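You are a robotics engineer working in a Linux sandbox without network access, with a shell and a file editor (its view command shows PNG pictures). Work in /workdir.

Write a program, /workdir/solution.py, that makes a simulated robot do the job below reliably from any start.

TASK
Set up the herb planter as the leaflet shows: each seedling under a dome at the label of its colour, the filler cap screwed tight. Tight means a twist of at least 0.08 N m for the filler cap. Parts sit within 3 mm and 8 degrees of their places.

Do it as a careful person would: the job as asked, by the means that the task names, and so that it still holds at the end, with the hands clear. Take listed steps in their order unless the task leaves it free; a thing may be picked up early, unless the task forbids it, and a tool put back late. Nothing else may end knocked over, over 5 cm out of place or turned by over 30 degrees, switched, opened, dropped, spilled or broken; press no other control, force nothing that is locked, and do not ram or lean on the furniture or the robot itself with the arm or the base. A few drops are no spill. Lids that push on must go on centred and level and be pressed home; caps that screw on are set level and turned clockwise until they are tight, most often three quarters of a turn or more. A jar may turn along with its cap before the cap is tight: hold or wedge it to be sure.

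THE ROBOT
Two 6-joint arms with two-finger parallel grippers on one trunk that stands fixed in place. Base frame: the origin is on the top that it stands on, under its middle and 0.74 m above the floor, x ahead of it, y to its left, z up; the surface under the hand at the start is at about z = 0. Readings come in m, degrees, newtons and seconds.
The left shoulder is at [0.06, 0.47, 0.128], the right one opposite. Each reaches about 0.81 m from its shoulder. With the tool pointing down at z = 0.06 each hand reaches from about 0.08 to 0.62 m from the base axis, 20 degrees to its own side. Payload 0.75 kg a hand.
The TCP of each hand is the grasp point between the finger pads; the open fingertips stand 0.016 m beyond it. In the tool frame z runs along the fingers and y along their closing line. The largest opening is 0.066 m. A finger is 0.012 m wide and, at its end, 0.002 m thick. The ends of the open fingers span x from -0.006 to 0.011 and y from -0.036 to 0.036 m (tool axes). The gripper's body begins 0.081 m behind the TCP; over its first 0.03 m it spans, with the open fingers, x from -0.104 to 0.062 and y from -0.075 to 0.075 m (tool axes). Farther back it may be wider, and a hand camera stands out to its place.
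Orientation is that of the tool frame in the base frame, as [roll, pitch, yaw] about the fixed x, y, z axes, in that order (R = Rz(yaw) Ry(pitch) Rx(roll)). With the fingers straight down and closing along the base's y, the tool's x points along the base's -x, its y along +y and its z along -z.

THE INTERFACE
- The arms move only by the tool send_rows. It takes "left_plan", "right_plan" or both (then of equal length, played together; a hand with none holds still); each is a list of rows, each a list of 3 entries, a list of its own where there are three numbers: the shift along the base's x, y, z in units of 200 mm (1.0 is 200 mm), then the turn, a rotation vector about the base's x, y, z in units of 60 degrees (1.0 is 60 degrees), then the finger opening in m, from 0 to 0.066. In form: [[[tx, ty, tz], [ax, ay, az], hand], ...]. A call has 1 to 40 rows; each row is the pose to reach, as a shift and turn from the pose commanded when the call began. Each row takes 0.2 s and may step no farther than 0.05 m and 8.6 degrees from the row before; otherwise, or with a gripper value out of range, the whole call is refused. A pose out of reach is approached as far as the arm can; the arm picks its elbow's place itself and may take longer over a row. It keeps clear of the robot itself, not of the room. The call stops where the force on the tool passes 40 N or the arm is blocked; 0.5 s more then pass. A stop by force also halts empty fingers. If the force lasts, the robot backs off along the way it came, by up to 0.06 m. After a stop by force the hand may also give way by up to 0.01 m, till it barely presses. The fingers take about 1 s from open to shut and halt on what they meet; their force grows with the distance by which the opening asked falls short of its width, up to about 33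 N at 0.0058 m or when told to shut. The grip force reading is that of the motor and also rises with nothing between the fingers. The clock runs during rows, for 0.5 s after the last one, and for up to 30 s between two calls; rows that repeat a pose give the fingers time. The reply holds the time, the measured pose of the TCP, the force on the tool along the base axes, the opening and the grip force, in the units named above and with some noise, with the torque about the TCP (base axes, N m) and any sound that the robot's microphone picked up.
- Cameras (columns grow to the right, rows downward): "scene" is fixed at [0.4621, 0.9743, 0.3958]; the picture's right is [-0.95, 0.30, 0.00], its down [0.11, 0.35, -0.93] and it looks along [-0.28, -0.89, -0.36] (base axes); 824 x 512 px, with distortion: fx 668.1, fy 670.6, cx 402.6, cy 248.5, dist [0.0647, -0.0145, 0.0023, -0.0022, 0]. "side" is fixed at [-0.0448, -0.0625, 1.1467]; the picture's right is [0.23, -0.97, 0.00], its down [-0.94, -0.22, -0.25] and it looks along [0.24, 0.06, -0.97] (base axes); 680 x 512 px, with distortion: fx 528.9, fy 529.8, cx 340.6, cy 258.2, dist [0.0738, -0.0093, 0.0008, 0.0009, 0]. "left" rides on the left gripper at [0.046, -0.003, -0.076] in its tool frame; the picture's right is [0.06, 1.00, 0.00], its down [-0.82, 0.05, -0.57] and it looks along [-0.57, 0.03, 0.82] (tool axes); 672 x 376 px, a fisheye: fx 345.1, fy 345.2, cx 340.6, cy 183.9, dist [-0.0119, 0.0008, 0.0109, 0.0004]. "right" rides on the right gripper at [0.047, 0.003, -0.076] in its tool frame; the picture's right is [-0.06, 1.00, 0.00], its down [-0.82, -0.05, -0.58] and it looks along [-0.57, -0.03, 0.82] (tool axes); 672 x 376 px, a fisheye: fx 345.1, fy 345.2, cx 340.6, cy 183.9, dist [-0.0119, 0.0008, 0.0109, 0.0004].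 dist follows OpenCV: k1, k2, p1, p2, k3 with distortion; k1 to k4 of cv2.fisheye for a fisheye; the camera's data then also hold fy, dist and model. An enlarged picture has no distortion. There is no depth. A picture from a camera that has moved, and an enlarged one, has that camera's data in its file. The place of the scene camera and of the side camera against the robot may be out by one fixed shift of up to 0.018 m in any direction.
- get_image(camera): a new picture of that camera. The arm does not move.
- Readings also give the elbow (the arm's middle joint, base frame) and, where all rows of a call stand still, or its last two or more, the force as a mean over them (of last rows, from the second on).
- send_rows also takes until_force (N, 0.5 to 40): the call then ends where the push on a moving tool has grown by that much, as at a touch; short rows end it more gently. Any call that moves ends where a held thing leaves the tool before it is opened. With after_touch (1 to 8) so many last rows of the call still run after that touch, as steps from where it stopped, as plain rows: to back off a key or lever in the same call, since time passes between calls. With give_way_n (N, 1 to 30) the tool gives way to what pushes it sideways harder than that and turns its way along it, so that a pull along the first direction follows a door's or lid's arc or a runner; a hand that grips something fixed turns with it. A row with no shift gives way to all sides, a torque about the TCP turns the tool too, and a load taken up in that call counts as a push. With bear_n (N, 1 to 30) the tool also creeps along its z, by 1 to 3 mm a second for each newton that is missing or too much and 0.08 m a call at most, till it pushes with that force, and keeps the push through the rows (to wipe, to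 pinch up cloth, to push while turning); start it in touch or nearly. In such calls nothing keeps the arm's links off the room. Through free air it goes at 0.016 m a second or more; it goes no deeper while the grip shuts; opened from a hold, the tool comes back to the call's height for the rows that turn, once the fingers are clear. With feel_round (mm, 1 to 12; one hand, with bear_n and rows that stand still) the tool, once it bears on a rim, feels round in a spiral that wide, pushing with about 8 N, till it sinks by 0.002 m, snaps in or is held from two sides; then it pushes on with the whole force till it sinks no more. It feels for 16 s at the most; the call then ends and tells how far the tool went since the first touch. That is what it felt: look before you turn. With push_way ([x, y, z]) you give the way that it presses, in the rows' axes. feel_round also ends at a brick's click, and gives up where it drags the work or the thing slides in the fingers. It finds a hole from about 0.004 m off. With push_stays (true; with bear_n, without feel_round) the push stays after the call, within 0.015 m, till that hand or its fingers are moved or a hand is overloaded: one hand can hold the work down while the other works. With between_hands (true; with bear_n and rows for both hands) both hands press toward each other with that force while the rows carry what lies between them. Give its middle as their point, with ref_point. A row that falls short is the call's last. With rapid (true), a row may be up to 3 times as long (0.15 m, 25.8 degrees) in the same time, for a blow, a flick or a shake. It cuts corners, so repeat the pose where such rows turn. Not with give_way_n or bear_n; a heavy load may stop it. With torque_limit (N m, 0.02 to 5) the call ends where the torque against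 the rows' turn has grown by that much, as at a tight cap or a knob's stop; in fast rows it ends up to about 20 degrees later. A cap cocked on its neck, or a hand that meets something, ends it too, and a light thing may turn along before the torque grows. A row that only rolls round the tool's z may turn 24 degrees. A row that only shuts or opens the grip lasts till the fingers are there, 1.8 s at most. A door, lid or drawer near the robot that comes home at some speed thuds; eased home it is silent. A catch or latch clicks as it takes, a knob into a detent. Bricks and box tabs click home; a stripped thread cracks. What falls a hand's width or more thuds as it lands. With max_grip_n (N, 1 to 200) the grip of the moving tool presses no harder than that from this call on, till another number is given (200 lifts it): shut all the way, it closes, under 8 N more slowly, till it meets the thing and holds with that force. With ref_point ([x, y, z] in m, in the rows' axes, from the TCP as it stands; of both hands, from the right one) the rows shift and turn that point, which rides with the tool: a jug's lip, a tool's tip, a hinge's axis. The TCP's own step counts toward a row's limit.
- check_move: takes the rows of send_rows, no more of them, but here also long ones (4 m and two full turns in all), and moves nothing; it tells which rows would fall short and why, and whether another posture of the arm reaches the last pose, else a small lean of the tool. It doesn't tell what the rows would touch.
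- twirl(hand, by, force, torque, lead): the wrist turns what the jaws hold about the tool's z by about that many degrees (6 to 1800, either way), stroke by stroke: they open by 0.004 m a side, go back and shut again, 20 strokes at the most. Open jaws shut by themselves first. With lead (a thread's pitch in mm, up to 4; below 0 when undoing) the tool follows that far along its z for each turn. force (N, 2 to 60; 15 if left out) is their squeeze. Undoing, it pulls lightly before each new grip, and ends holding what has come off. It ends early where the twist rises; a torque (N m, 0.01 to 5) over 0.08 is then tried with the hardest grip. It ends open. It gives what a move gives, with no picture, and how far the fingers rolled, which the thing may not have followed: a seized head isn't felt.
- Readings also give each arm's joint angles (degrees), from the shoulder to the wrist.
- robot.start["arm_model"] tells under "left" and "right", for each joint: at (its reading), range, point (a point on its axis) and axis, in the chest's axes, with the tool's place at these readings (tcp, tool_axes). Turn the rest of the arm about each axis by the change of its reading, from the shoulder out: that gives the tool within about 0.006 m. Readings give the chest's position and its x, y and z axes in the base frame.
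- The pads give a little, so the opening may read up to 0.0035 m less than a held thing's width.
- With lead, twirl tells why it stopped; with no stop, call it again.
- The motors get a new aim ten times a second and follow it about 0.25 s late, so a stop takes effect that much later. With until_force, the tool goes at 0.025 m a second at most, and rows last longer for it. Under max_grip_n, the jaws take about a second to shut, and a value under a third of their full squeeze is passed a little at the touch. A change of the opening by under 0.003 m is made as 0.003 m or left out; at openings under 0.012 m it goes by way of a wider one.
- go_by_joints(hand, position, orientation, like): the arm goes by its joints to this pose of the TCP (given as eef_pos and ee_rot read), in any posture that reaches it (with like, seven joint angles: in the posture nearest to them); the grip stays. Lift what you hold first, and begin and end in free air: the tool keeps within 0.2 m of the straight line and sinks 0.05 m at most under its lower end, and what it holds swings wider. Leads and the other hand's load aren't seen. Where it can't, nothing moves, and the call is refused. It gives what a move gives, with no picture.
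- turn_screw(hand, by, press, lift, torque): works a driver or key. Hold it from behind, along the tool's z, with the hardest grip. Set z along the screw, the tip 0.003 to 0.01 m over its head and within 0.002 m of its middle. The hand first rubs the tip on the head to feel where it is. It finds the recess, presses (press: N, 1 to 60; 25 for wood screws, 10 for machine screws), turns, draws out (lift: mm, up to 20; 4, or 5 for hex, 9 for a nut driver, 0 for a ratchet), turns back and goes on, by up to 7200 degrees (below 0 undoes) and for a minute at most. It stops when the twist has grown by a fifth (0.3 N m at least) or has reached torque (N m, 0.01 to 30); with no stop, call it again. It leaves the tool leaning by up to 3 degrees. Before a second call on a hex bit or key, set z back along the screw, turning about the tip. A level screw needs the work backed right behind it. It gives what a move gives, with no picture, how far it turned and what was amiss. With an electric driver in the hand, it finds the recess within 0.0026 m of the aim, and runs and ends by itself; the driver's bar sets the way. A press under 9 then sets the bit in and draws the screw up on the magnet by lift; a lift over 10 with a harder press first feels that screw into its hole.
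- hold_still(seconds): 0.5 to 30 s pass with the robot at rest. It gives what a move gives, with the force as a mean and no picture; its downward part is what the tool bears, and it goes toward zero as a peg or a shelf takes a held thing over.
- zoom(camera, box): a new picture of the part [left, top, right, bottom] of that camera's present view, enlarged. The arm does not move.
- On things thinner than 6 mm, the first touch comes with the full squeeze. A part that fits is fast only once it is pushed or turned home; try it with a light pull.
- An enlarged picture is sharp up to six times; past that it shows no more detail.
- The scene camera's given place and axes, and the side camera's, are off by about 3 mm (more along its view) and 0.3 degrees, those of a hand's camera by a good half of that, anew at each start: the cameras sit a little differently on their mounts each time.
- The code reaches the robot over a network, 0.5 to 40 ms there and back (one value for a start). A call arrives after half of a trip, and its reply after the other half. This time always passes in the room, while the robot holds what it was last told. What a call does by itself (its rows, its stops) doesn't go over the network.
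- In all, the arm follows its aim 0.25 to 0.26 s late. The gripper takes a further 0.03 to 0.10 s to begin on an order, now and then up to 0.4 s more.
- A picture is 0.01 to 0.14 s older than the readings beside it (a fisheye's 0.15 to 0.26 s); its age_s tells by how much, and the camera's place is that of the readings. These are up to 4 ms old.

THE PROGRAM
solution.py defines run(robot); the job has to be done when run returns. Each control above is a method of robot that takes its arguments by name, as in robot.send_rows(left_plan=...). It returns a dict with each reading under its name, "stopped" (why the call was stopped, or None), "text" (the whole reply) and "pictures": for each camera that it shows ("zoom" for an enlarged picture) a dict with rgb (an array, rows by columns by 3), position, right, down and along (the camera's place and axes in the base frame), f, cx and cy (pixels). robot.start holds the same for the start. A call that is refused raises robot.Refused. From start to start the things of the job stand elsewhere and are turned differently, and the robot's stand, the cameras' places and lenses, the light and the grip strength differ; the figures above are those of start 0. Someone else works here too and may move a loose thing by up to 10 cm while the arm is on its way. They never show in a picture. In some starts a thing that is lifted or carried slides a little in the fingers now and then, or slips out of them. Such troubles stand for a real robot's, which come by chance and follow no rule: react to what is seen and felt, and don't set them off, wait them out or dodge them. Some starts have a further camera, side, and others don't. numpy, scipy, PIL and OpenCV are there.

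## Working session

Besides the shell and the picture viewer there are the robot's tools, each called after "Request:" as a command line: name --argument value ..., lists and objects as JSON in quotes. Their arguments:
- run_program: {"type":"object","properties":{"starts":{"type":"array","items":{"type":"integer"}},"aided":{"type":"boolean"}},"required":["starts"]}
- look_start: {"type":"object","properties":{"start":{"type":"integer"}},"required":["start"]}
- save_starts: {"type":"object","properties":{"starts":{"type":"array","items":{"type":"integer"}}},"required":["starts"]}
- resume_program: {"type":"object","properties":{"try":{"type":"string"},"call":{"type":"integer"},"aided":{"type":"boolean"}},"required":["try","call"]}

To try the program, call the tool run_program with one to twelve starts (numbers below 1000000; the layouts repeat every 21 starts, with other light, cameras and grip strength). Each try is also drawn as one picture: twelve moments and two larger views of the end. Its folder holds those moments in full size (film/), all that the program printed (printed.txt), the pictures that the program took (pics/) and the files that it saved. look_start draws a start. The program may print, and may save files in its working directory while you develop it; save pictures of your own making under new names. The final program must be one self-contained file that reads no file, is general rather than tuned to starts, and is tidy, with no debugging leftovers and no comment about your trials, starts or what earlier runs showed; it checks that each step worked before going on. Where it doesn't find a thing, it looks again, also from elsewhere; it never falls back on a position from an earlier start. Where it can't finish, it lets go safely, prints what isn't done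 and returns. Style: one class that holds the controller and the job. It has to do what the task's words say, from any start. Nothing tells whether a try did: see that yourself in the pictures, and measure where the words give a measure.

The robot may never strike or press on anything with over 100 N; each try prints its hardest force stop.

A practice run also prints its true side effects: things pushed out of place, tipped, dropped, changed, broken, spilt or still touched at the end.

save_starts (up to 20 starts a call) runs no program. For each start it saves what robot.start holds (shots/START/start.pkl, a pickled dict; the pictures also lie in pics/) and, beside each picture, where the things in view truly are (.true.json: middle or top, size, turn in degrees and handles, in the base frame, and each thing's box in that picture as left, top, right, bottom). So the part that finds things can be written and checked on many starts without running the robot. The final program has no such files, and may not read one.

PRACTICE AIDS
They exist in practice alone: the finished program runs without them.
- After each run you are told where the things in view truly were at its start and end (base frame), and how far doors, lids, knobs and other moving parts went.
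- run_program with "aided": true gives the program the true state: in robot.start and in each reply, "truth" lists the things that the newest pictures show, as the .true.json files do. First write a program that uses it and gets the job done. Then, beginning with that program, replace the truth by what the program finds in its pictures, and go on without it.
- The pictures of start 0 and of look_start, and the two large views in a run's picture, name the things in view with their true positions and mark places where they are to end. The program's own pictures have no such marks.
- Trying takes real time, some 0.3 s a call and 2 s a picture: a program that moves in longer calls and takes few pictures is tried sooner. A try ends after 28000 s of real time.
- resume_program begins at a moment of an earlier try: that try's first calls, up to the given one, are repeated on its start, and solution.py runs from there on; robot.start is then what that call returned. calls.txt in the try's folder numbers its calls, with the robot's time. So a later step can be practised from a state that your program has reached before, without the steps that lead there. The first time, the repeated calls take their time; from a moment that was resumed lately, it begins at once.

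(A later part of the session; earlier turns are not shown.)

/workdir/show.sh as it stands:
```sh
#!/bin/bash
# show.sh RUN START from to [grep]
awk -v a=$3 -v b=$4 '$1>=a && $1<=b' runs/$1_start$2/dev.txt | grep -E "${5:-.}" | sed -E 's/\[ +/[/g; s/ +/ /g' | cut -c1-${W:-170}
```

Request:
run_program --starts '[80,81,82,84,85,86,87,88,89,90,91,92]' --aided true

```text
start 80: the program ran to its end; ended at 1306 s after 482 calls; force stops 0; side effects: none; picture: runs/017_start80/film.png
truly, at the start (base frame, m): planter tank middle [0.22, 0.012, 0.035], turned -104.0 degrees; level float middle [0.439, -0.321, 0.045], turned 82.0 degrees; planter deck middle [0.414, -0.058, 0.021], turned 95.0 degrees; planting cup middle [0.246, 0.225, 0.024], turned -74.0 degrees; basil seedling middle [0.36, 0.249, 0.044], turned -90.0 degrees; seedling dome middle [0.283, -0.231, 0.035], turned -91.0 degrees; planting cup middle [0.153, 0.23, 0.024], turned 154.0 degrees; shiso seedling middle [0.302, 0.476, 0.04], turned 12.0 degrees; seedling dome middle [0.215, -0.31, 0.035], turned -174.0 degrees; planting cup middle [0.209, 0.405, 0.024], turned 3.0 degrees; chive seedling middle [0.279, 0.319, 0.04], turned 136.0 degrees; seedling dome middle [0.281, -0.48, 0.035], turned 112.0 degrees; lamp post middle [0.376, -0.42, 0.084], turned -91.0 degrees; lamp hood middle [0.459, 0.379, 0.015], turned 89.0 degrees; filler cap middle [0.367, -0.266, 0.008], turned -57.0 degrees; seedling holder middle [0.36, 0.324, 0.012], turned -90.0 degrees
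truly, at the end (base frame, m): planter tank middle [0.219, 0.012, 0.035], turned -104.0 degrees; level float middle [0.226, -0.118, 0.053], turned 128.0 degrees; planter deck middle [0.22, 0.011, 0.085], turned -104.0 degrees; planting cup middle [0.208, 0.014, 0.066], turned -74.0 degrees; basil seedling middle [0.23, 0.097, 0.086], turned -119.0 degrees; seedling dome middle [0.208, 0.013, 0.116], turned 165.0 degrees; planting cup middle [0.188, -0.067, 0.066], turned 2.0 degrees; shiso seedling middle [0.209, 0.013, 0.086], turned -63.0 degrees; seedling dome middle [0.23, 0.098, 0.116], turned 51.0 degrees; planting cup middle [0.229, 0.097, 0.066], turned -41.0 degrees; chive seedling middle [0.189, -0.068, 0.086], turned -60.0 degrees; seedling dome middle [0.188, -0.067, 0.116], turned -172.0 degrees; lamp post middle [0.261, 0.001, 0.159], turned -104.0 degrees; lamp hood middle [0.23, 0.009, 0.228], turned -104.0 degrees; filler cap middle [0.291, 0.123, 0.086], turned -41.0 degrees; post holder middle [0.376, -0.42, 0.014], turned -91.0 degrees
The planter is set up.
calls 482 real 1391

start 81: the program ran to its end; ended at 1158 s after 430 calls; force stops 0; side effects: none; picture: runs/017_start81/film.png
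truly, at the start (base frame, m): planter tank middle [0.23, -0.057, 0.035], turned 87.0 degrees; level float middle [0.366, -0.37, 0.045], turned 85.0 degrees; planter deck middle [0.429, -0.061, 0.021], turned -93.0 degrees; planting cup middle [0.07, 0.181, 0.024], turned 74.0 degrees; basil seedling middle [0.361, 0.17, 0.044], turned -90.0 degrees; seedling dome middle [0.067, -0.264, 0.035], turned -23.0 degrees; planting cup middle [0.205, 0.15, 0.024], turned -89.0 degrees; shiso seedling middle [0.27, 0.307, 0.04], turned -101.0 degrees; seedling dome middle [0.237, -0.428, 0.035], turned -16.0 degrees; planting cup middle [0.346, 0.423, 0.024], turned -145.0 degrees; chive seedling middle [0.361, 0.245, 0.044], turned -20.0 degrees; seedling dome middle [0.199, -0.601, 0.035], turned 67.0 degrees; lamp post middle [0.385, -0.469, 0.084], turned -67.0 degrees; lamp hood middle [0.459, 0.265, 0.015], turned -90.0 degrees; filler cap middle [0.18, -0.253, 0.008], turned -22.0 degrees; seedling holder middle [0.361, 0.245, 0.012], turned -90.0 degrees
truly, at the end (base frame, m): planter tank middle [0.23, -0.057, 0.035], turned 87.0 degrees; level float middle [0.199, 0.07, 0.053], turned -98.0 degrees; planter deck middle [0.231, -0.058, 0.085], turned 87.0 degrees; planting cup middle [0.248, 0.026, 0.066], turned 101.0 degrees; basil seedling middle [0.239, -0.144, 0.086], turned 11.0 degrees; seedling dome middle [0.248, 0.027, 0.116], turned 108.0 degrees; planting cup middle [0.243, -0.059, 0.066], turned 117.0 degrees; shiso seedling middle [0.244, -0.06, 0.086], turned 15.0 degrees; seedling dome middle [0.239, -0.143, 0.116], turned 25.0 degrees; planting cup middle [0.238, -0.144, 0.066], turned -58.0 degrees; chive seedling middle [0.248, 0.024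, 0.086], turned -53.0 degrees; seedling dome middle [0.244, -0.059, 0.116], turned 168.0 degrees; lamp post middle [0.189, -0.055, 0.159], turned 87.0 degrees; lamp hood middle [0.22, -0.057, 0.228], turned 87.0 degrees; filler cap middle [0.182, -0.181, 0.086], turned 170.0 degrees; post holder middle [0.386, -0.469, 0.014], turned -67.0 degrees
The planter is set up.
calls 430 real 1299

start 82: the program ran to its end; ended at 1288 s after 477 calls; force stops 0; side effects: none; picture: runs/017_start82/film.png
truly, at the start (base frame, m): planter tank middle [0.231, -0.072, 0.035], turned -86.0 degrees; level float middle [0.275, -0.259, 0.045], turned -52.0 degrees; planter deck middle [0.423, -0.078, 0.021], turned -85.0 degrees; planting cup middle [0.169, 0.157, 0.024], turned 124.0 degrees; basil seedling middle [0.264, 0.141, 0.04], turned -91.0 degrees; seedling dome middle [0.079, -0.265, 0.035], turned 8.0 degrees; planting cup middle [0.308, 0.383, 0.024], turned 107.0 degrees; shiso seedling middle [0.36, 0.299, 0.044], turned -55.0 degrees; seedling dome middle [0.251, -0.33, 0.035], turned 10.0 degrees; planting cup middle [0.23, 0.254, 0.024], turned -137.0 degrees; chive seedling middle [0.36, 0.224, 0.044], turned -20.0 degrees; seedling dome middle [0.282, -0.438, 0.035], turned -135.0 degrees; lamp post middle [0.481, -0.451, 0.084], turned -123.0 degrees; lamp hood middle [0.523, 0.287, 0.015], turned -132.0 degrees; filler cap middle [0.48, -0.279, 0.008], turned 76.0 degrees; seedling holder middle [0.36, 0.224, 0.012], turned -90.0 degrees
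truly, at the end (base frame, m): planter tank middle [0.232, -0.072, 0.035], turned -86.0 degrees; level float middle [0.279, -0.194, 0.053], turned -48.0 degrees; planter deck middle [0.233, -0.073, 0.085], turned -86.0 degrees; planting cup middle [0.221, -0.073, 0.066], turned -22.0 degrees; basil seedling middle [0.217, 0.011, 0.086], turned -102.0 degrees; seedling dome middle [0.222, -0.073, 0.116], turned -18.0 degrees; planting cup middle [0.216, 0.011, 0.066], turned 50.0 degrees; shiso seedling middle [0.222, -0.072, 0.086], turned 54.0 degrees; seedling dome middle [0.217, 0.012, 0.116], turned -166.0 degrees; planting cup middle [0.227, -0.158, 0.066], turned 31.0 degrees; chive seedling middle [0.227, -0.158, 0.086], turned 149.0 degrees; seedling dome middle [0.227, -0.157, 0.116], turned -86.0 degrees; lamp post middle [0.275, -0.07, 0.159], turned -86.0 degrees; lamp hood middle [0.244, -0.073, 0.227], turned -86.0 degrees; filler cap middle [0.265, 0.056, 0.086], turned 164.0 degrees; post holder middle [0.481, -0.451, 0.014], turned -123.0 degrees
the cap is not where it was
The planter is set up.
calls 477 real 1419

start 84: the program ran to its end; ended at 1205 s after 454 calls; force stops 0; side effects: none; picture: runs/017_start84/film.png
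truly, at the start (base frame, m): planter tank middle [0.218, 0.074, 0.035], turned -94.0 degrees; level float middle [0.525, -0.233, 0.045], turned 39.0 degrees; planter deck middle [0.384, 0.065, 0.021], turned -91.0 degrees; planting cup middle [0.071, 0.277, 0.024], turned -131.0 degrees; basil seedling middle [0.31, 0.299, 0.044], turned -90.0 degrees; seedling dome middle [0.275, -0.158, 0.035], turned -106.0 degrees; planting cup middle [0.178, 0.311, 0.024], turned 155.0 degrees; shiso seedling middle [0.328, 0.536, 0.04], turned -144.0 degrees; seedling dome middle [0.171, -0.136, 0.035], turned -81.0 degrees; planting cup middle [0.217, 0.411, 0.024], turned 12.0 degrees; chive seedling middle [0.31, 0.45, 0.044], turned -136.0 degrees; seedling dome middle [0.051, -0.32, 0.035], turned -74.0 degrees; lamp post middle [0.289, -0.376, 0.084], turned -126.0 degrees; lamp hood middle [0.423, 0.374, 0.015], turned -91.0 degrees; filler cap middle [0.367, -0.197, 0.008], turned -136.0 degrees; post holder middle [0.289, -0.376, 0.014], turned -126.0 degrees
truly, at the end (base frame, m): planter tank middle [0.218, 0.074, 0.035], turned -94.0 degrees; level float middle [0.25, -0.053, 0.053], turned -54.0 degrees; planter deck middle [0.218, 0.074, 0.085], turned -94.0 degrees; planting cup middle [0.2, -0.009, 0.066], turned -120.0 degrees; basil seedling middle [0.213, 0.16, 0.086], turned -123.0 degrees; seedling dome middle [0.201, -0.009, 0.116], turned -95.0 degrees; planting cup middle [0.213, 0.16, 0.066], turned 135.0 degrees; shiso seedling middle [0.207, 0.073, 0.086], turned 136.0 degrees; seedling dome middle [0.213, 0.16, 0.116], turned 95.0 degrees; planting cup middle [0.207, 0.075, 0.066], turned -8.0 degrees; chive seedling middle [0.2, -0.009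, 0.086], turned 147.0 degrees; seedling dome middle [0.206, 0.074, 0.116], turned 69.0 degrees; lamp post middle [0.26, 0.071, 0.159], turned 86.0 degrees; lamp hood middle [0.229, 0.073, 0.228], turned -94.0 degrees; filler cap middle [0.268, 0.197, 0.086], turned -18.0 degrees; post holder middle [0.289, -0.376, 0.014], turned -126.0 degrees
The planter is set up.
calls 454 real 1360

start 85: the program ran to its end; ended at 1226 s after 457 calls; force stops 0; side effects: none; picture: runs/017_start85/film.png
truly, at the start (base frame, m): planter tank middle [0.254, 0.05, 0.035], turned -86.0 degrees; level float middle [0.135, -0.069, 0.045], turned -35.0 degrees; planter deck middle [0.438, 0.067, 0.021], turned -85.0 degrees; planting cup middle [0.178, 0.299, 0.024], turned -86.0 degrees; basil seedling middle [0.368, 0.281, 0.044], turned -96.0 degrees; seedling dome middle [0.3, -0.162, 0.035], turned -3.0 degrees; planting cup middle [0.264, 0.344, 0.024], turned 24.0 degrees; shiso seedling middle [0.388, 0.513, 0.04], turned 109.0 degrees; seedling dome middle [0.227, -0.258, 0.035], turned -90.0 degrees; planting cup middle [0.306, 0.55, 0.024], turned -101.0 degrees; chive seedling middle [0.375, 0.356, 0.044], turned -26.0 degrees; seedling dome middle [0.238, -0.388, 0.035], turned 39.0 degrees; lamp post middle [0.464, -0.325, 0.084], turned -116.0 degrees; lamp hood middle [0.513, 0.475, 0.015], turned -86.0 degrees; filler cap middle [0.468, -0.24, 0.008], turned 89.0 degrees; post holder middle [0.464, -0.325, 0.014], turned -116.0 degrees
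truly, at the end (base frame, m): planter tank middle [0.254, 0.05, 0.035], turned -86.0 degrees; level float middle [0.303, -0.07, 0.053], turned -46.0 degrees; planter deck middle [0.254, 0.05, 0.085], turned -86.0 degrees; planting cup middle [0.248, -0.037, 0.066], turned 113.0 degrees; basil seedling middle [0.237, 0.132, 0.086], turned -138.0 degrees; seedling dome middle [0.248, -0.037, 0.116], turned 15.0 degrees; planting cup middle [0.242, 0.049, 0.066], turned 12.0 degrees; shiso seedling middle [0.243, 0.049, 0.086], turned 38.0 degrees; seedling dome middle [0.237, 0.133, 0.116], turned 138.0 degrees; planting cup middle [0.237, 0.133, 0.066], turned 172.0 degrees; chive seedling middle [0.248, -0.037, 0.086], turned 143.0 degrees; seedling dome middle [0.243, 0.049, 0.116], turned -78.0 degrees; lamp post middle [0.296, 0.052, 0.159], turned -86.0 degrees; lamp hood middle [0.265, 0.05, 0.228], turned -86.0 degrees; filler cap middle [0.286, 0.178, 0.086], turned -11.0 degrees; seedling holder middle [0.375, 0.356, 0.012], turned -96.0 degrees
the hood is not where it was
The planter is set up.
calls 457 real 1347

start 86: the program ran to its end; ended at 1313 s after 495 calls; force stops 0; side effects: none; picture: runs/017_start86/film.png
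truly, at the start (base frame, m): planter tank middle [0.185, 0.01, 0.035], turned -90.0 degrees; level float middle [0.503, -0.29, 0.045], turned 100.0 degrees; planter deck middle [0.424, -0.035, 0.021], turned -80.0 degrees; planting cup middle [0.27, 0.453, 0.024], turned -95.0 degrees; basil seedling middle [0.366, 0.168, 0.04], turned -104.0 degrees; seedling dome middle [0.248, -0.188, 0.035], turned -87.0 degrees; planting cup middle [0.079, 0.306, 0.024], turned 133.0 degrees; shiso seedling middle [0.372, 0.392, 0.044], turned -50.0 degrees; seedling dome middle [0.211, -0.274, 0.035], turned -5.0 degrees; planting cup middle [0.17, 0.292, 0.024], turned -84.0 degrees; chive seedling middle [0.378, 0.317, 0.044], turned -15.0 degrees; seedling dome middle [0.147, -0.355, 0.035], turned 49.0 degrees; lamp post middle [0.33, -0.413, 0.084], turned -123.0 degrees; lamp hood middle [0.518, 0.417, 0.015], turned -88.0 degrees; filler cap middle [0.35, -0.25, 0.008], turned -124.0 degrees; post holder middle [0.33, -0.413, 0.014], turned -123.0 degrees
truly, at the end (base frame, m): planter tank middle [0.185, 0.01, 0.035], turned -90.0 degrees; level float middle [0.223, -0.114, 0.053], turned 144.0 degrees; planter deck middle [0.185, 0.01, 0.085], turned -90.0 degrees; planting cup middle [0.172, -0.075, 0.066], turned -36.0 degrees; basil seedling middle [0.174, 0.095, 0.086], turned -135.0 degrees; seedling dome middle [0.173, 0.01, 0.116], turned -73.0 degrees; planting cup middle [0.173, 0.01, 0.066], turned 162.0 degrees; shiso seedling middle [0.174, 0.008, 0.086], turned -111.0 degrees; seedling dome middle [0.173, 0.095, 0.116], turned 175.0 degrees; planting cup middle [0.174, 0.095, 0.066], turned -99.0 degrees; chive seedling middle [0.173, -0.074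, 0.086], turned 75.0 degrees; seedling dome middle [0.172, -0.076, 0.116], turned 64.0 degrees; lamp post middle [0.227, 0.01, 0.159], turned 90.0 degrees; lamp hood middle [0.196, 0.01, 0.227], turned -90.0 degrees; filler cap middle [0.227, 0.136, 0.086], turned -109.0 degrees; post holder middle [0.33, -0.413, 0.014], turned -123.0 degrees
The planter is set up.
calls 495 real 1423

start 87: the program ran to its end; ended at 1340 s after 481 calls; force stops 0; side effects: none; picture: runs/017_start87/film.png
truly, at the start (base frame, m): planter tank middle [0.284, -0.068, 0.035], turned -93.0 degrees; level float middle [0.435, -0.293, 0.045], turned 37.0 degrees; planter deck middle [0.45, -0.05, 0.021], turned -92.0 degrees; planting cup middle [0.089, 0.112, 0.024], turned 129.0 degrees; basil seedling middle [0.174, 0.103, 0.04], turned 98.0 degrees; seedling dome middle [0.114, -0.246, 0.035], turned 17.0 degrees; planting cup middle [0.223, 0.18, 0.024], turned -98.0 degrees; shiso seedling middle [0.339, 0.363, 0.044], turned -50.0 degrees; seedling dome middle [0.248, -0.347, 0.035], turned 170.0 degrees; planting cup middle [0.214, 0.391, 0.024], turned 125.0 degrees; chive seedling middle [0.346, 0.288, 0.044], turned -15.0 degrees; seedling dome middle [0.22, -0.463, 0.035], turned 149.0 degrees; lamp post middle [0.449, -0.389, 0.084], turned -74.0 degrees; lamp hood middle [0.561, 0.314, 0.015], turned 2.0 degrees; filler cap middle [0.352, -0.32, 0.008], turned 59.0 degrees; seedling holder middle [0.346, 0.288, 0.012], turned -85.0 degrees
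truly, at the end (base frame, m): planter tank middle [0.284, -0.067, 0.035], turned -93.0 degrees; level float middle [0.317, -0.194, 0.053], turned 20.0 degrees; planter deck middle [0.283, -0.067, 0.085], turned -93.0 degrees; planting cup middle [0.267, -0.151, 0.066], turned -111.0 degrees; basil seedling middle [0.275, 0.019, 0.086], turned 107.0 degrees; seedling dome middle [0.267, -0.151, 0.116], turned -1.0 degrees; planting cup middle [0.272, -0.066, 0.066], turned 88.0 degrees; shiso seedling middle [0.272, -0.067, 0.086], turned 113.0 degrees; seedling dome middle [0.275, 0.019, 0.116], turned 47.0 degrees; planting cup middle [0.275, 0.019, 0.066], turned 94.0 degrees; chive seedling middle [0.266, -0.152, 0.086], turned 102.0 degrees; seedling dome middle [0.273, -0.065, 0.116], turned -153.0 degrees; lamp post middle [0.325, -0.069, 0.159], turned 87.0 degrees; lamp hood middle [0.294, -0.067, 0.228], turned -93.0 degrees; filler cap middle [0.331, 0.057, 0.086], turned 104.0 degrees; seedling holder middle [0.346, 0.289, 0.012], turned -85.0 degrees
the right arm was stopped: stopped in row 7 (right hand): the held thing left the tool; the commanded pose is now the measured one
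The planter is set up.
calls 481 real 1523

start 88: the program ran to its end; ended at 1044 s after 330 calls; force stops 0; side effects: none; picture: runs/017_start88/film.png
truly, at the start (base frame, m): planter tank middle [0.175, -0.021, 0.035], turned 106.0 degrees; level float middle [0.447, -0.395, 0.045], turned -35.0 degrees; planter deck middle [0.401, -0.071, 0.021], turned -87.0 degrees; planting cup middle [0.117, 0.22, 0.024], turned -64.0 degrees; basil seedling middle [0.338, 0.149, 0.044], turned -93.0 degrees; seedling dome middle [0.215, -0.247, 0.035], turned 33.0 degrees; planting cup middle [0.155, 0.361, 0.024], turned 86.0 degrees; shiso seedling middle [0.445, 0.328, 0.04], turned 164.0 degrees; seedling dome middle [0.303, -0.311, 0.035], turned 84.0 degrees; planting cup middle [0.227, 0.275, 0.024], turned -76.0 degrees; chive seedling middle [0.342, 0.224, 0.044], turned -23.0 degrees; seedling dome middle [0.208, -0.373, 0.035], turned 152.0 degrees; lamp post middle [0.341, -0.514, 0.084], turned -55.0 degrees; lamp hood middle [0.567, 0.302, 0.015], turned 85.0 degrees; filler cap middle [0.384, -0.385, 0.008], turned -162.0 degrees; seedling holder middle [0.342, 0.224, 0.012], turned -93.0 degrees
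truly, at the end (base frame, m): planter tank middle [0.175, -0.037, 0.035], turned 108.0 degrees; level float middle [0.166, -0.056, 0.017], turned 118.0 degrees; planter deck middle [0.444, -0.284, 0.021], turned 117.0 degrees; planting cup middle [0.117, 0.22, 0.024], turned -64.0 degrees; basil seedling middle [0.338, 0.149, 0.044], turned -93.0 degrees; seedling dome middle [0.215, -0.247, 0.035], turned 33.0 degrees; planting cup middle [0.155, 0.361, 0.024], turned 86.0 degrees; shiso seedling middle [0.445, 0.328, 0.04], turned 164.0 degrees; seedling dome middle [0.347, -0.435, 0.035], turned 127.0 degrees; planting cup middle [0.227, 0.275, 0.024], turned -76.0 degrees; chive seedling middle [0.342, 0.224, 0.044], turned -23.0 degrees; seedling dome middle [0.208, -0.373, 0.035], turned 152.0 degrees; lamp post middle [0.341, -0.515, 0.084], turned -56.0 degrees; lamp hood middle [0.567, 0.302, 0.015], turned 85.0 degrees; filler cap middle [0.466, -0.415, 0.023], turned 161.0 degrees; post holder middle [0.341, -0.515, 0.014], turned -57.0 degrees
the right arm was stopped: stopped in row 5 (right hand): the held thing left the tool; the commanded pose is now the measured one
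the cap was moved
the tank is not where it was
no place to look from
the tank cannot be found
no place to look from
the deck cannot be found
the right arm was stopped: stopped in row 4 (right hand): the held thing left the tool; the commanded pose is now the measured one
Not done: deck, cap, cup 1, cup 2, cup 3, green, purple, yellow, dome 1, dome 2, dome 3, post, hood
calls 330 real 1312

start 89: the program ran to its end; ended at 1303 s after 487 calls; force stops 0; side effects: none; picture: runs/017_start89/film.png
truly, at the start (base frame, m): planter tank middle [0.207, 0.088, 0.035], turned -83.0 degrees; level float middle [0.288, -0.206, 0.045], turned -47.0 degrees; planter deck middle [0.41, -0.026, 0.021], turned -97.0 degrees; planting cup middle [0.101, 0.309, 0.024], turned -108.0 degrees; basil seedling middle [0.325, 0.326, 0.044], turned -87.0 degrees; seedling dome middle [0.169, -0.218, 0.035], turned -4.0 degrees; planting cup middle [0.23, 0.369, 0.024], turned -111.0 degrees; shiso seedling middle [0.317, 0.476, 0.044], turned -52.0 degrees; seedling dome middle [0.059, -0.323, 0.035], turned 33.0 degrees; planting cup middle [0.21, 0.525, 0.024], turned -58.0 degrees; chive seedling middle [0.321, 0.401, 0.044], turned -17.0 degrees; seedling dome middle [0.289, -0.347, 0.035], turned 88.0 degrees; lamp post middle [0.394, -0.319, 0.084], turned -103.0 degrees; lamp hood middle [0.434, 0.285, 0.015], turned -96.0 degrees; filler cap middle [0.25, -0.13, 0.008], turned -165.0 degrees; post holder middle [0.394, -0.319, 0.014], turned -103.0 degrees
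truly, at the end (base frame, m): planter tank middle [0.208, 0.087, 0.035], turned -83.0 degrees; level float middle [0.261, -0.032, 0.053], turned -26.0 degrees; planter deck middle [0.209, 0.086, 0.085], turned -83.0 degrees; planting cup middle [0.207, 0.0, 0.066], turned -147.0 degrees; basil seedling middle [0.188, 0.169, 0.086], turned -126.0 degrees; seedling dome middle [0.206, 0.001, 0.116], turned 2.0 degrees; planting cup middle [0.187, 0.169, 0.066], turned -149.0 degrees; shiso seedling middle [0.198, 0.084, 0.086], turned -106.0 degrees; seedling dome middle [0.198, 0.085, 0.116], turned 173.0 degrees; planting cup middle [0.198, 0.085, 0.066], turned -97.0 degrees; chive seedling middle [0.207, -0.001, 0.086], turned -77.0 degrees; seedling dome middle [0.188, 0.17, 0.116], turned -115.0 degrees; lamp post middle [0.25, 0.091, 0.159], turned 97.0 degrees; lamp hood middle [0.219, 0.088, 0.227], turned -83.0 degrees; filler cap middle [0.235, 0.216, 0.086], turned -64.0 degrees; seedling holder middle [0.321, 0.401, 0.012], turned -87.0 degrees
the right arm was stopped: stopped in row 7 (right hand): the held thing left the tool; the commanded pose is now the measured one
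the deck is not where it was
The planter is set up.
calls 487 real 1489

start 90: the program ran to its end; ended at 1240 s after 457 calls; force stops 0; side effects: none; picture: runs/017_start90/film.png
truly, at the start (base frame, m): planter tank middle [0.26, 0.03, 0.035], turned -83.0 degrees; level float middle [0.418, -0.129, 0.045], turned 155.0 degrees; planter deck middle [0.432, 0.066, 0.021], turned -87.0 degrees; planting cup middle [0.209, 0.294, 0.024], turned 22.0 degrees; basil seedling middle [0.337, 0.303, 0.044], turned -90.0 degrees; seedling dome middle [0.305, -0.201, 0.035], turned 1.0 degrees; planting cup middle [0.086, 0.339, 0.024], turned 105.0 degrees; shiso seedling middle [0.418, 0.549, 0.04], turned 53.0 degrees; seedling dome middle [0.049, -0.125, 0.035], turned -95.0 degrees; planting cup middle [0.271, 0.554, 0.024], turned 92.0 degrees; chive seedling middle [0.337, 0.378, 0.044], turned -20.0 degrees; seedling dome middle [0.281, -0.303, 0.035], turned 166.0 degrees; lamp post middle [0.392, -0.332, 0.084], turned -76.0 degrees; lamp hood middle [0.544, 0.384, 0.015], turned -11.0 degrees; filler cap middle [0.445, -0.22, 0.008], turned -3.0 degrees; post holder middle [0.392, -0.332, 0.014], turned -76.0 degrees
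truly, at the end (base frame, m): planter tank middle [0.26, 0.029, 0.035], turned -84.0 degrees; level float middle [0.312, -0.091, 0.053], turned 169.0 degrees; planter deck middle [0.26, 0.028, 0.085], turned -84.0 degrees; planting cup middle [0.24, 0.111, 0.066], turned -2.0 degrees; basil seedling middle [0.241, 0.111, 0.086], turned -129.0 degrees; seedling dome middle [0.258, -0.058, 0.116], turned 21.0 degrees; planting cup middle [0.258, -0.058, 0.066], turned -44.0 degrees; shiso seedling middle [0.249, 0.026, 0.086], turned -31.0 degrees; seedling dome middle [0.248, 0.027, 0.116], turned 120.0 degrees; planting cup middle [0.248, 0.027, 0.066], turned 51.0 degrees; chive seedling middle [0.259, -0.057, 0.086], turned 69.0 degrees; seedling dome middle [0.24, 0.112, 0.116], turned 7.0 degrees; lamp post middle [0.302, 0.032, 0.159], turned 96.0 degrees; lamp hood middle [0.271, 0.029, 0.228], turned -84.0 degrees; filler cap middle [0.288, 0.158, 0.086], turned -87.0 degrees; seedling holder middle [0.337, 0.378, 0.012], turned -90.0 degrees
The planter is set up.
calls 457 real 1382

start 91: the program ran to its end; ended at 1275 s after 475 calls; force stops 0; side effects: none; picture: runs/017_start91/film.png
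truly, at the start (base frame, m): planter tank middle [0.189, -0.105, 0.035], turned -80.0 degrees; level float middle [0.337, -0.444, 0.045], turned -82.0 degrees; planter deck middle [0.426, -0.158, 0.021], turned -88.0 degrees; planting cup middle [0.286, 0.144, 0.024], turned -95.0 degrees; basil seedling middle [0.361, 0.046, 0.04], turned -32.0 degrees; seedling dome middle [0.175, -0.339, 0.035], turned -55.0 degrees; planting cup middle [0.216, 0.367, 0.024], turned -15.0 degrees; shiso seedling middle [0.258, 0.268, 0.04], turned 15.0 degrees; seedling dome middle [0.242, -0.45, 0.035], turned -2.0 degrees; planting cup middle [0.465, 0.041, 0.024], turned -92.0 degrees; chive seedling middle [0.149, 0.225, 0.04], turned -68.0 degrees; seedling dome middle [0.206, -0.591, 0.035], turned 162.0 degrees; lamp post middle [0.352, -0.51, 0.084], turned -87.0 degrees; lamp hood middle [0.55, 0.276, 0.015], turned 8.0 degrees; filler cap middle [0.401, -0.378, 0.008], turned 6.0 degrees; seedling holder middle [0.36, 0.224, 0.012], turned -90.0 degrees
truly, at the end (base frame, m): planter tank middle [0.189, -0.105, 0.035], turned -80.0 degrees; level float middle [0.25, -0.22, 0.053], turned 18.0 degrees; planter deck middle [0.189, -0.106, 0.085], turned -80.0 degrees; planting cup middle [0.177, -0.109, 0.066], turned 110.0 degrees; basil seedling middle [0.163, -0.026, 0.086], turned -51.0 degrees; seedling dome middle [0.162, -0.024, 0.116], turned -29.0 degrees; planting cup middle [0.162, -0.024, 0.066], turned -64.0 degrees; shiso seedling middle [0.178, -0.11, 0.086], turned -163.0 degrees; seedling dome middle [0.194, -0.19, 0.116], turned -28.0 degrees; planting cup middle [0.193, -0.191, 0.066], turned 99.0 degrees; chive seedling middle [0.193, -0.191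, 0.086], turned -26.0 degrees; seedling dome middle [0.178, -0.108, 0.116], turned -82.0 degrees; lamp post middle [0.231, -0.098, 0.159], turned -80.0 degrees; lamp hood middle [0.2, -0.104, 0.228], turned -80.0 degrees; filler cap middle [0.207, 0.026, 0.086], turned -118.0 degrees; post holder middle [0.352, -0.51, 0.014], turned -87.0 degrees
the dome 3 is not where it was
The planter is set up.
calls 475 real 1412

start 92: the program ran to its end; ended at 1354 s after 506 calls; force stops 0; side effects: none; picture: runs/017_start92/film.png
truly, at the start (base frame, m): planter tank middle [0.193, 0.01, 0.035], turned -71.0 degrees; level float middle [0.326, -0.294, 0.045], turned -144.0 degrees; planter deck middle [0.417, 0.016, 0.021], turned -93.0 degrees; planting cup middle [0.139, 0.237, 0.024], turned 119.0 degrees; basil seedling middle [0.376, 0.266, 0.044], turned -92.0 degrees; seedling dome middle [0.233, -0.239, 0.035], turned -84.0 degrees; planting cup middle [0.166, 0.333, 0.024], turned 19.0 degrees; shiso seedling middle [0.326, 0.501, 0.04], turned 160.0 degrees; seedling dome middle [0.043, -0.292, 0.035], turned 76.0 degrees; planting cup middle [0.273, 0.241, 0.024], turned -115.0 degrees; chive seedling middle [0.378, 0.341, 0.044], turned -22.0 degrees; seedling dome middle [0.366, -0.43, 0.035], turned 169.0 degrees; lamp post middle [0.464, -0.343, 0.084], turned -73.0 degrees; lamp hood middle [0.562, 0.316, 0.015], turned -168.0 degrees; filler cap middle [0.395, -0.23, 0.008], turned -59.0 degrees; planter leaflet middle [0.644, 0.01, 0.133], turned -88.0 degrees
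truly, at the end (base frame, m): planter tank middle [0.193, 0.009, 0.035], turned -71.0 degrees; level float middle [0.27, -0.095, 0.053], turned -111.0 degrees; planter deck middle [0.194, 0.01, 0.085], turned -71.0 degrees; planting cup middle [0.182, 0.006, 0.066], turned -73.0 degrees; basil seedling middle [0.155, 0.085, 0.086], turned -146.0 degrees; seedling dome middle [0.182, 0.006, 0.116], turned -66.0 degrees; planting cup middle [0.209, -0.075, 0.066], turned -146.0 degrees; shiso seedling middle [0.183, 0.006, 0.086], turned 33.0 degrees; seedling dome middle [0.209, -0.075, 0.116], turned 35.0 degrees; planting cup middle [0.155, 0.087, 0.066], turned -144.0 degrees; chive seedling middle [0.21, -0.075, 0.086], turned 88.0 degrees; seedling dome middle [0.154, 0.088, 0.116], turned 97.0 degrees; lamp post middle [0.234, 0.023, 0.159], turned 109.0 degrees; lamp hood middle [0.204, 0.013, 0.227], turned -71.0 degrees; filler cap middle [0.192, 0.142, 0.086], turned 4.0 degrees; seedling holder middle [0.378, 0.341, 0.012], turned -92.0 degrees
the left arm was stopped: stopped in row 30 (left hand): the held thing left the tool; the commanded pose is now the measured one
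the left arm was stopped: stopped in row 9 (left hand): the held thing left the tool; the commanded pose is now the measured one
The planter is set up.
calls 506 real 1530
```

```bash
cd /workdir; W=1500 python3 exp/ev.py 017 88 87 89 92 | cut -c1-1500; python3 exp/stats.py 017 | cut -c1-200
```

```text
== 88 44 MISSING ['sleeve', 'post'] | 71 WIGGLE float 0.9000 | 72 WIGGLE float 1.8000 | 189 !right row 5 (right hand): held thing left tool | 193 !cap was moved | 207 !tank lost | 247 !no place to look from | 261 !tank cannot be found | 264 FOUND tank [171 -37 0] err [-3 -0 0] tilt 0.0/0 | 266 FOUND dome 3 [344 -436 -0] err [-2 -1 -0] tilt 0.0/0 | 299 !no place to look from | 313 !deck cannot be found x8 | 321 FAILED cap [0.275, -0.442, 0.284] 84 | 326 !right row 4 (right hand): held thing left tool | 327 DROPPED cap [499 -390 7]
== 87 44 MISSING ['sleeve', 'post'] | 430 !right row 7 (right hand): held thing left tool | 431 DROPPED hood [138 45 143] | 442 FOUND fallen hood [186 87 1] err [-3 3 1] tilt 0.5/0
== 89 43 MISSING ['sleeve', 'post'] | 84 !right row 7 (right hand): held thing left tool | 85 DROPPED deck [408 -28 49] | 97 FOUND fallen deck [411 -28 0] err [-0 -2 3] tilt 0.1/0 | 99 !deck lost | 107 FOUND fallen deck [383 -96 0] err [-1 -2 3] tilt 0.1/0 | 473 WIGGLE hood 0.9000 | 474 WIGGLE hood 1.8000
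== 92 45 MISSING ['sleeve', 'post'] | 203 !left row 30 (left hand): held thing left tool | 204 DROPPED cup 2 [173 61 211] | 213 FOUND fallen cup 2 [175 1 125] err [-2 -4 0] tilt 169.2/169 | 305 !left row 9 (left hand): held thing left tool | 306 DROPPED purple [322 498 58] | 315 FOUND fallen purple [322 496 1] err [-5 -2 0] tilt 0.4/0 | 456 WIGGLE post 0.9000 x2 | 461 WIGGLE post 1.8000
float 12 lag [0.2 0.9 3.1] end [-0.6 -0.   3.5] doubt 24 [0.35 0.46] side 0.9 proud [0.1 0.1 0.2] tilt 0.5 wig 88:71 88:72
deck  12 lag [0.2 1.  1.6] end [-0.2  0.2  2.7] doubt 47 [0.81 0.97] side 0.3 proud [0.3 0.3 0.3] tilt 0.1 wig 84:109
cap   16 lag [0.1 1.2 1.4] end [-0.4  0.2  1.1] doubt 25 [0.34 0.82] side 0.5 proud [-3.7 -3.6 -3.5] tilt 0.8 wig
cup   34 lag [0.1 1.1 2.1] end [-1.8 -0.   1.9] doubt 66 [0.31 0.38] side 1.1 proud [0.3 0.3 0.3] tilt 0.5 wig
seed  37 lag [0.  0.9 2.4] end [-0.3  0.3  1.8] doubt 83 [0.43 1.45] side 1.3 proud [0.3 0.3 0.3] tilt 0.9 wig 80:297 80:298
dome  33 lag [0.2 2.2 6.9] end [-2.2 -0.2  0.7] doubt 68 [0.39 0.99] side 1.4 proud [0.3 0.3 0.7] tilt 0.8 wig 84:353 84:354
post  11 lag [0.5 2.8 9.6] end [-1.2  0.6  2.7] doubt 32 [0.52 3.74] side 1.1 proud [0.2 0.2 0.2] tilt 0.6 wig 85:408 90:413 92:456 92:460 92:461
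hood  14 lag [0.  1.1 2.2] end [-0.1  1.4  1.9] doubt 36 [0.55 0.93] side 0.7 proud [0.7 0.7 0.8] tilt 1.5 wig 81:416 81:417 82:462 82:463 86:481 89:473 89:474 90:444
deck 96%/0.94 tank 98%/1.00 hood 95%/0.95 tray 98%/0.99 seed 98%/0.76 cup 92%/0.88 stand 98%/0.98 cap 98%/0.95 float 98%/0.96 dome 94%/0.90 post 96%/0.92 sleeve 100%/0.79
```

View /workdir/runs/017_start88/film.png

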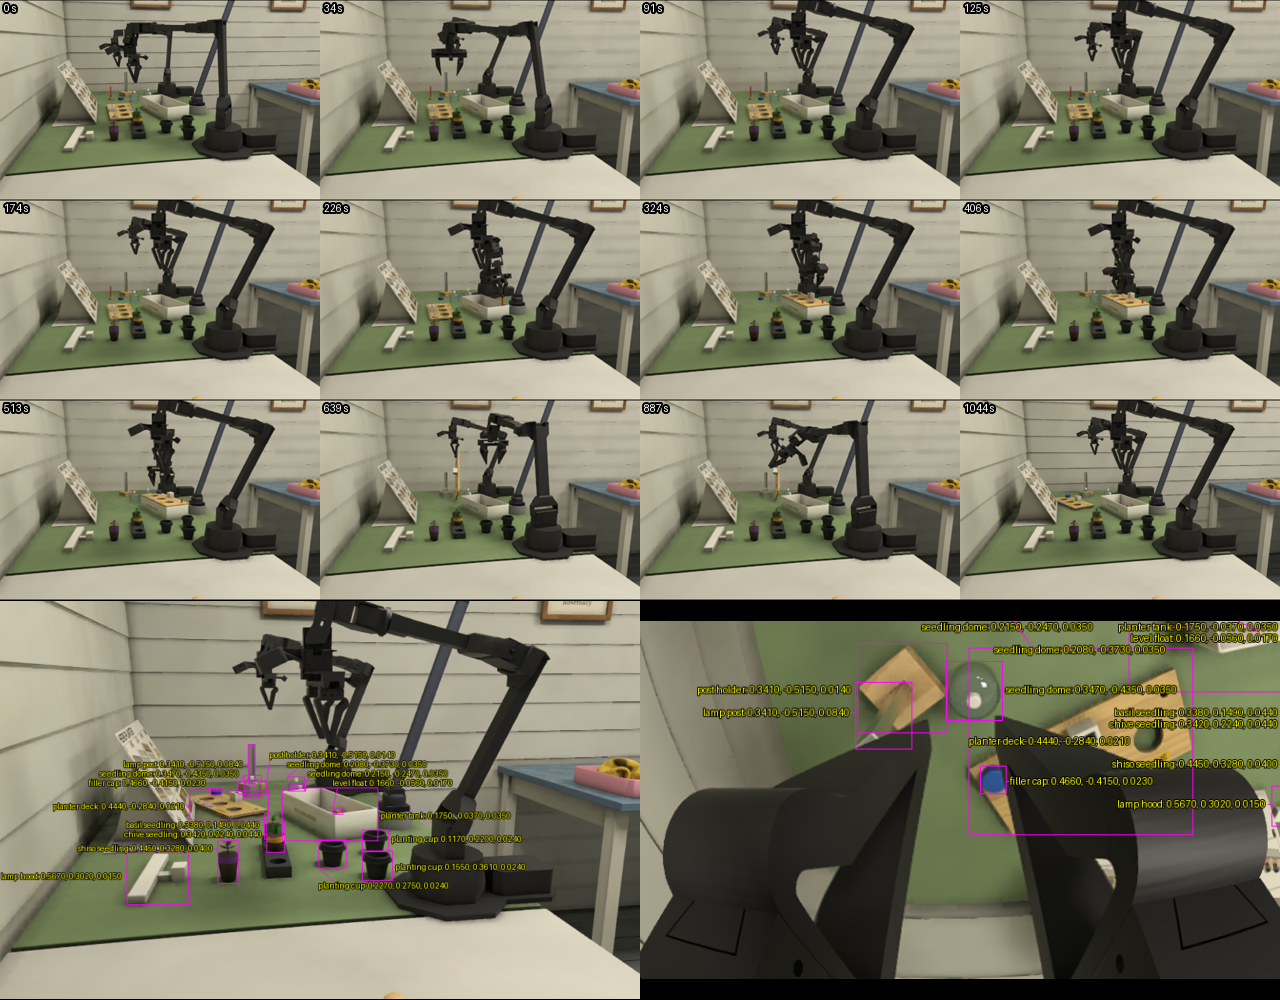

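```bash
cd /workdir && W=190 ./show.sh 017 88 140 208 | grep -v "^ *[0-9]* *[0-9]* *[0-9]* *\(cup\|dome\|green\|purple\|yellow\|float\|tray\|stand\|hood\|post\)" | grep -v " travel\| steer"| head -90
```

```text
 141 383 433 look right tcp [168.12 -154.94 120.93]
 141 383 433 cap True sh 0.78 len 63 shown 1.00 chi 0.8 d [-0.03 -0.14 0.30] [0.56 -0.13 0.00] err [-3.62 -1.07 -0.14] tilt 0.1/0
 141 383 433 deck True sh 0.94 len 85 shown 0.11 chi 0.2 d [0.02 0.01 0.17] [-0.08 0.02 -0.01] err [-3.66 -0.60 3.22] tilt 0.1/0 yaw 0.3
 143 388 437 grip right 0.0000 width 33.2
 152 422 477 grip right 0.0532 width 53.2
 152 422 477 screw 306.2170 -inf False
 154 425 479 grip right 0.0660 width 65.9
 155 425 481 look right tcp [169.29 -154.55 137.28]
 155 425 481 deck True sh 1.00 len 92 shown 0.11 chi 0.1 d [0.01 -0.50 0.14] [-0.00 0.02 -0.14] err [-3.03 -1.44 3.20] tilt 0.1/0 yaw 0.2
 155 425 481 cap True sh 0.99 len 68 shown 1.00 chi 1.6 d [-0.08 0.05 -2.56] [0.39 0.45 0.00] err [-3.42 -0.75 0.41] tilt 0.1/0
 159 444 493 look right tcp [168.75 -153.23 134.91]
 159 444 493 cap True sh 0.72 len 51 shown 1.00 chi 0.3 d [-0.18 -0.00 0.09] [0.50 0.60 0.00] err [-3.41 -0.80 0.39] tilt 0.2/0
 159 444 494 deck True sh 0.94 len 108 shown 0.14 chi 1.0 d [0.13 0.42 0.19] [-0.09 0.02 0.13] err [-3.58 -1.41 3.22] tilt 0.1/0 yaw 0.3
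 161 446 497 look right tcp [167.92 -154.87 119.54]
 161 446 497 cap True sh 0.70 len 56 shown 1.00 chi 0.3 d [0.13 -0.03 0.00] [0.43 0.31 0.00] err [-3.32 -0.75 0.27] tilt 0.3/0
 161 446 497 deck True sh 0.92 len 83 shown 0.11 chi 0.4 d [0.20 -0.05 0.15] [-0.08 0.08 0.01] err [-3.48 -1.32 3.23] tilt 0.1/0 yaw 0.3
 163 451 501 grip right 0.0000 width 33.2
 170 485 549 REPLY stopped in row 3 (right hand): the torque grew by the amount asked; the commanded pose is now the measured one ['stopped in row 3 (right hand): the torque grew by the amou
 173 491 555 grip right 0.0532 width 53.1
 173 491 555 screw 305.6408 293.2545 False
 175 494 557 grip right 0.0660 width 65.9
 176 494 558 look right tcp [168.02 -151.40 135.06]
 176 494 558 deck False sh 0.11 len 57 shown 0.11 chi 1.1 d [1.77 2.77 -0.06] [-0.06 0.05 0.03] err [-4.48 11.68 3.23] tilt 0.1/0 yaw -0.7
 176 494 559 cap True sh 0.98 len 46 shown 0.74 chi 16.0 d [-12.12 2.56 -1.66] [-0.32 0.08 0.22] err [-3.62 0.46 1.38] tilt 0.2/0
 180 514 570 look right tcp [170.67 -167.39 133.97]
 180 514 570 cap True sh 0.75 len 53 shown 1.00 chi 4.9 d [-0.98 -0.27 -0.82] [0.96 -0.10 0.00] err [-3.40 -0.41 0.30] tilt 0.2/0
 180 514 571 deck True sh 0.96 len 108 shown 0.14 chi 0.8 d [-0.43 -0.02 -0.01] [-0.11 0.14 0.02] err [-3.94 -0.95 3.21] tilt 0.1/0 yaw -0.5
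 182 516 573 look right tcp [167.96 -165.37 116.92]
 182 516 574 cap True sh 0.71 len 57 shown 1.00 chi 0.9 d [0.32 -0.00 0.23] [0.98 0.13 0.00] err [-3.48 -0.41 0.29] tilt 0.4/0
 182 516 574 deck True sh 0.96 len 91 shown 0.11 chi 0.8 d [0.24 0.17 0.06] [-0.07 0.11 0.04] err [-4.07 -0.94 3.21] tilt 0.1/0 yaw -0.5
 186 523 579 grip right 0.0000 width 33.3
 189 543 602 REPLY stopped in row 5 (right hand): the held thing left the tool; the commanded pose is now the measured one ['stopped in row 5 (right hand): the held thing left the tool; the 
 189 543 602 TROUBLE the right arm was stopped: stopped in row 5 (right hand): the held thing left the tool; the commanded pose is now the measured one
 190 545 603 grip right 0.0200 width 20.0
 193 556 610 look right tcp [168.96 -165.56 133.79]
 193 556 610 cap True sh 0.75 len 51 shown 0.94 chi 1653.6 d [19.28 1.87 0.26] [0.84 0.14 0.00] err [-3.67 -0.56 0.44] tilt 0.8/0
 193 556 610 deck False sh 0.09 len 50 shown 0.16 chi 58.8 d [-0.25 -1.10 -0.38] [0.00 0.61 -1.43] err [-0.08 -18.92 3.22] tilt 0.1/0 yaw 1.5
 193 556 611 TROUBLE the cap was moved
 193 556 611 PLAN cap right lean 0 w 33 z 8 cost 0.5 None
 196 573 621 look right tcp [164.89 -151.23 133.11]
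 196 573 622 cap True sh 1.00 len 70 shown 1.00 chi 0.6 d [-0.30 0.04 0.05] [-1.17 1.20 0.02] err [-3.70 -0.71 0.41] tilt 0.9/0
 196 573 622 deck False sh 0.04 len 55 shown 0.27 chi 47.6 d [0.18 -0.60 1.20] [-0.07 -0.54 -1.24] err [-0.08 -18.93 3.22] tilt 0.1/0 yaw 1.5
 198 575 625 look right tcp [165.70 -149.37 118.52]
 198 575 625 cap True sh 1.00 len 81 shown 1.00 chi 1.3 d [0.04 0.29 0.10] [-0.62 -0.13 -0.00] err [-3.87 -0.63 0.38] tilt 0.7/0
 198 575 625 deck False sh 0.05 len 37 shown 0.21 chi 45.1 d [0.13 -0.34 1.08] [-0.14 -0.50 -1.22] err [-0.10 -18.93 3.22] tilt 0.1/0 yaw 1.5
 200 580 629 grip right 0.0000 width 32.8
 203 589 642 look right tcp [173.28 -163.50 134.56]
 203 589 643 deck False sh 0.26 len 37 shown 0.20 chi 51.4 d [-1.69 -0.86 -3.10] [1.11 -0.99 0.20] err [-2.10 0.08 -3.78] tilt 0.1/18 yaw 0.5
 203 589 643 tank True sh 1.00 len 69 shown 0.32 chi 0.8 d [-0.08 0.80 -0.13] [0.02 0.03 0.13] err [-0.53 -8.63 0.06] tilt 0.1/0 yaw -0.4
 203 589 644 cap True sh 0.87 len 72 shown 0.85 chi 84.3 d [-0.29 0.91 -5.25] [16.96 6.41 -0.03] err [-3.98 -1.50 -1.19] tilt 17.0/18
 205 592 649 look right tcp [167.26 -167.68 125.09]
 205 592 649 deck False sh 0.30 len 58 shown 0.25 chi 84.8 d [-3.33 -1.06 -2.78] [1.51 -0.53 0.43] err [-0.51 1.01 0.22] tilt 0.1/13 yaw -0.4
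 205 592 650 tank True sh 1.00 len 38 shown 0.20 chi 0.1 d [0.02 -0.16 0.06] [-0.00 -0.01 -0.03] err [-1.16 -8.79 0.06] tilt 0.1/0 yaw -0.5
 205 592 650 cap True sh 0.91 len 74 shown 0.86 chi 92.3 d [-1.01 2.62 -0.04] [11.81 4.61 -0.01] err [-2.91 -0.52 -1.72] tilt 12.4/13
 205 592 650 doubt deck cap 0.82
 207 601 662 look left tcp [115.04 29.38 215.05]
 207 601 662 deck False sh 0.13 len 21 shown 0.44 chi 15.6 d [-3.03 -1.43 3.26] [0.09 0.60 -0.02] err [-0.45 1.07 0.23] tilt 0.1/13 yaw -0.5
 207 601 663 deck False sh 0.27 len 47 shown 0.45 chi 9.0 d [-3.83 6.49 2.08] [0.32 0.71 -0.89] err [-0.45 1.07 0.23] tilt 0.1/13 yaw -0.5
 207 601 663 deck False sh 0.84 len 136 shown 0.42 chi 259.9 d [-1.34 7.09 4.82] [11.26 3.53 -0.73] err [-0.45 1.07 0.23] tilt 0.1/13 yaw -0.5
 207 601 664 cap True sh 0.99 len 19 shown 0.68 chi 0.3 d [-0.96 0.88 0.15] [0.37 -0.60 -0.03] err [-3.13 -0.61 -1.42] tilt 12.4/13
 207 601 664 TROUBLE the tank is not where it was
 208 605 667 grip right 0.0000 width 33.0
```

```bash
cd /workdir && cat exp/raw.py; python3 exp/raw.py 017 88 178 197 right cap deck | cut -c1-260
```

```text
import sys
exec(open('/workdir/exp/rp.py').read())
run,k,a,b,h=sys.argv[1:6]; log=readlog(run,k); np.set_printoptions(precision=1)
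for r in log:
    if int(a)<=r['n']<=int(b):
        if h+'_eef_pos' in r and r['control']=='send_rows':
            print(r['n'],'t%.0f'%r['t'],[x[0] for x in r['args'] if 'plan' in x],len(list(r['args'].values())[0]),'p',np.array(r[h+'_eef_pos'])*1e3,'F',np.array(r[h+'_contact_force']),'q',np.array(r[h+'_joint angles'])[[0,1,3,4,5,6]].round(),'w%.1f'%(r[h+'_grip_width']*1e3),str(r['stopped'] or '')[:30])
        elif 'truth' in r and len(sys.argv)>6: print(r['n'],[(t['name'],t['centre'],t['yaw'],t['tilt']) for t in r['truth'] if any(w in t['name'] for w in sys.argv[6:])])
178 t512 ['r'] 40 p [ 170.2 -164.6  136.3] F [0.3 1.7 7.7] q [  69.   -4.  113.    1.   71. -156.] w65.9 
179 t514 ['r'] 2 p [ 170.8 -164.9  135.2] F [0.7 6.  3.4] q [  69.   -4.  113.    1.   70. -156.] w65.9 
180 [('planter deck', [0.177, -0.033, 0.085], 107.0, 0), ('filler cap', [0.173, -0.166, 0.086], 80.0, 0)]
181 t516 ['r'] 6 p [ 168.2 -162.8  118.2] F [1.1 1.9 1.4] q [  70.   -3.  115.    1.   67. -155.] w53.1 
182 [('planter deck', [0.177, -0.033, 0.085], 107.0, 0), ('filler cap', [0.173, -0.166, 0.086], 80.0, 0)]
183 t518 ['r'] 6 p [ 169.8 -163.7  100.9] F [-0.8  1.7  1.5] q [  69.   -2.  117.    2.   64. -156.] w53.1 
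184 t520 ['r'] 4 p [ 170.6 -163.8  100.8] F [-2.7 -3.1 -2.6] q [  69.   -2.  117.    2.   64. -156.] w53.1 
185 t521 ['r'] 4 p [ 170.5 -163.9   99.8] F [0.7 2.3 0.1] q [  69.   -1.  117.    2.   63. -156.] w53.1 
186 t523 ['r'] 9 p [ 170.8 -163.8  100. ] F [-1.5 -3.2 -0.6] q [  69.   -1.  117.    1.   64. -156.] w33.3 
187 t539 ['r'] 36 p [ 174.3 -169.4   97.5] F [ 0.9 -6.   0.8] q [ 69.  -1. 117.   1.  64. -58.] w26.2 
188 t541 ['r'] 4 p [ 173.9 -168.3   97.5] F [ 1.9 -7.8 -0.1] q [ 69.  -1. 117.   1.  64. -59.] w25.8 
189 t543 ['r'] 36 p [ 173.3 -166.6   97.9] F [0.4 1.7 0.9] q [ 69.  -1. 117.   1.  64. -46.] w0.0 stopped in row 5 (right hand):
190 t545 ['r'] 4 p [ 173.1 -166.5   98. ] F [-1.8 -3.1 -1.5] q [ 69.  -1. 117.   1.  64. -46.] w20.0 
191 t547 ['r'] 8 p [ 173.7 -167.1  136.4] F [-2.  -1.  -6.8] q [ 69.  -4. 112.   1.  71. -46.] w20.0 
192 t556 ['r'] 40 p [ 169.3 -163.   135.1] F [0.7 4.7 3.8] q [  69.   -4.  113.    2.   70. -156.] w65.7 
193 [('planter deck', [0.173, -0.015, 0.085], 105.0, 0), ('filler cap', [0.166, -0.148, 0.086], 78.0, 0)]
194 t565 ['r'] 39 p [ 167.3 -154.1  178.8] F [ -3.5 -12.   -6.5] q [ 70.  -4. 104.   2.  79.   0.] w65.7 
195 t573 ['r'] 34 p [ 165.1 -148.7  134.5] F [-0.2  0.1  1.7] q [ 71.  -1. 110.   2.  71. 101.] w65.7 
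196 [('planter deck', [0.173, -0.015, 0.085], 105.0, 0), ('filler cap', [0.166, -0.148, 0.086], 78.0, 0)]
197 t575 ['r'] 6 p [ 165.9 -146.9  119.9] F [1.8 2.7 2.2] q [ 71.  -0. 111.   1.  68. 102.] w53.8 
```

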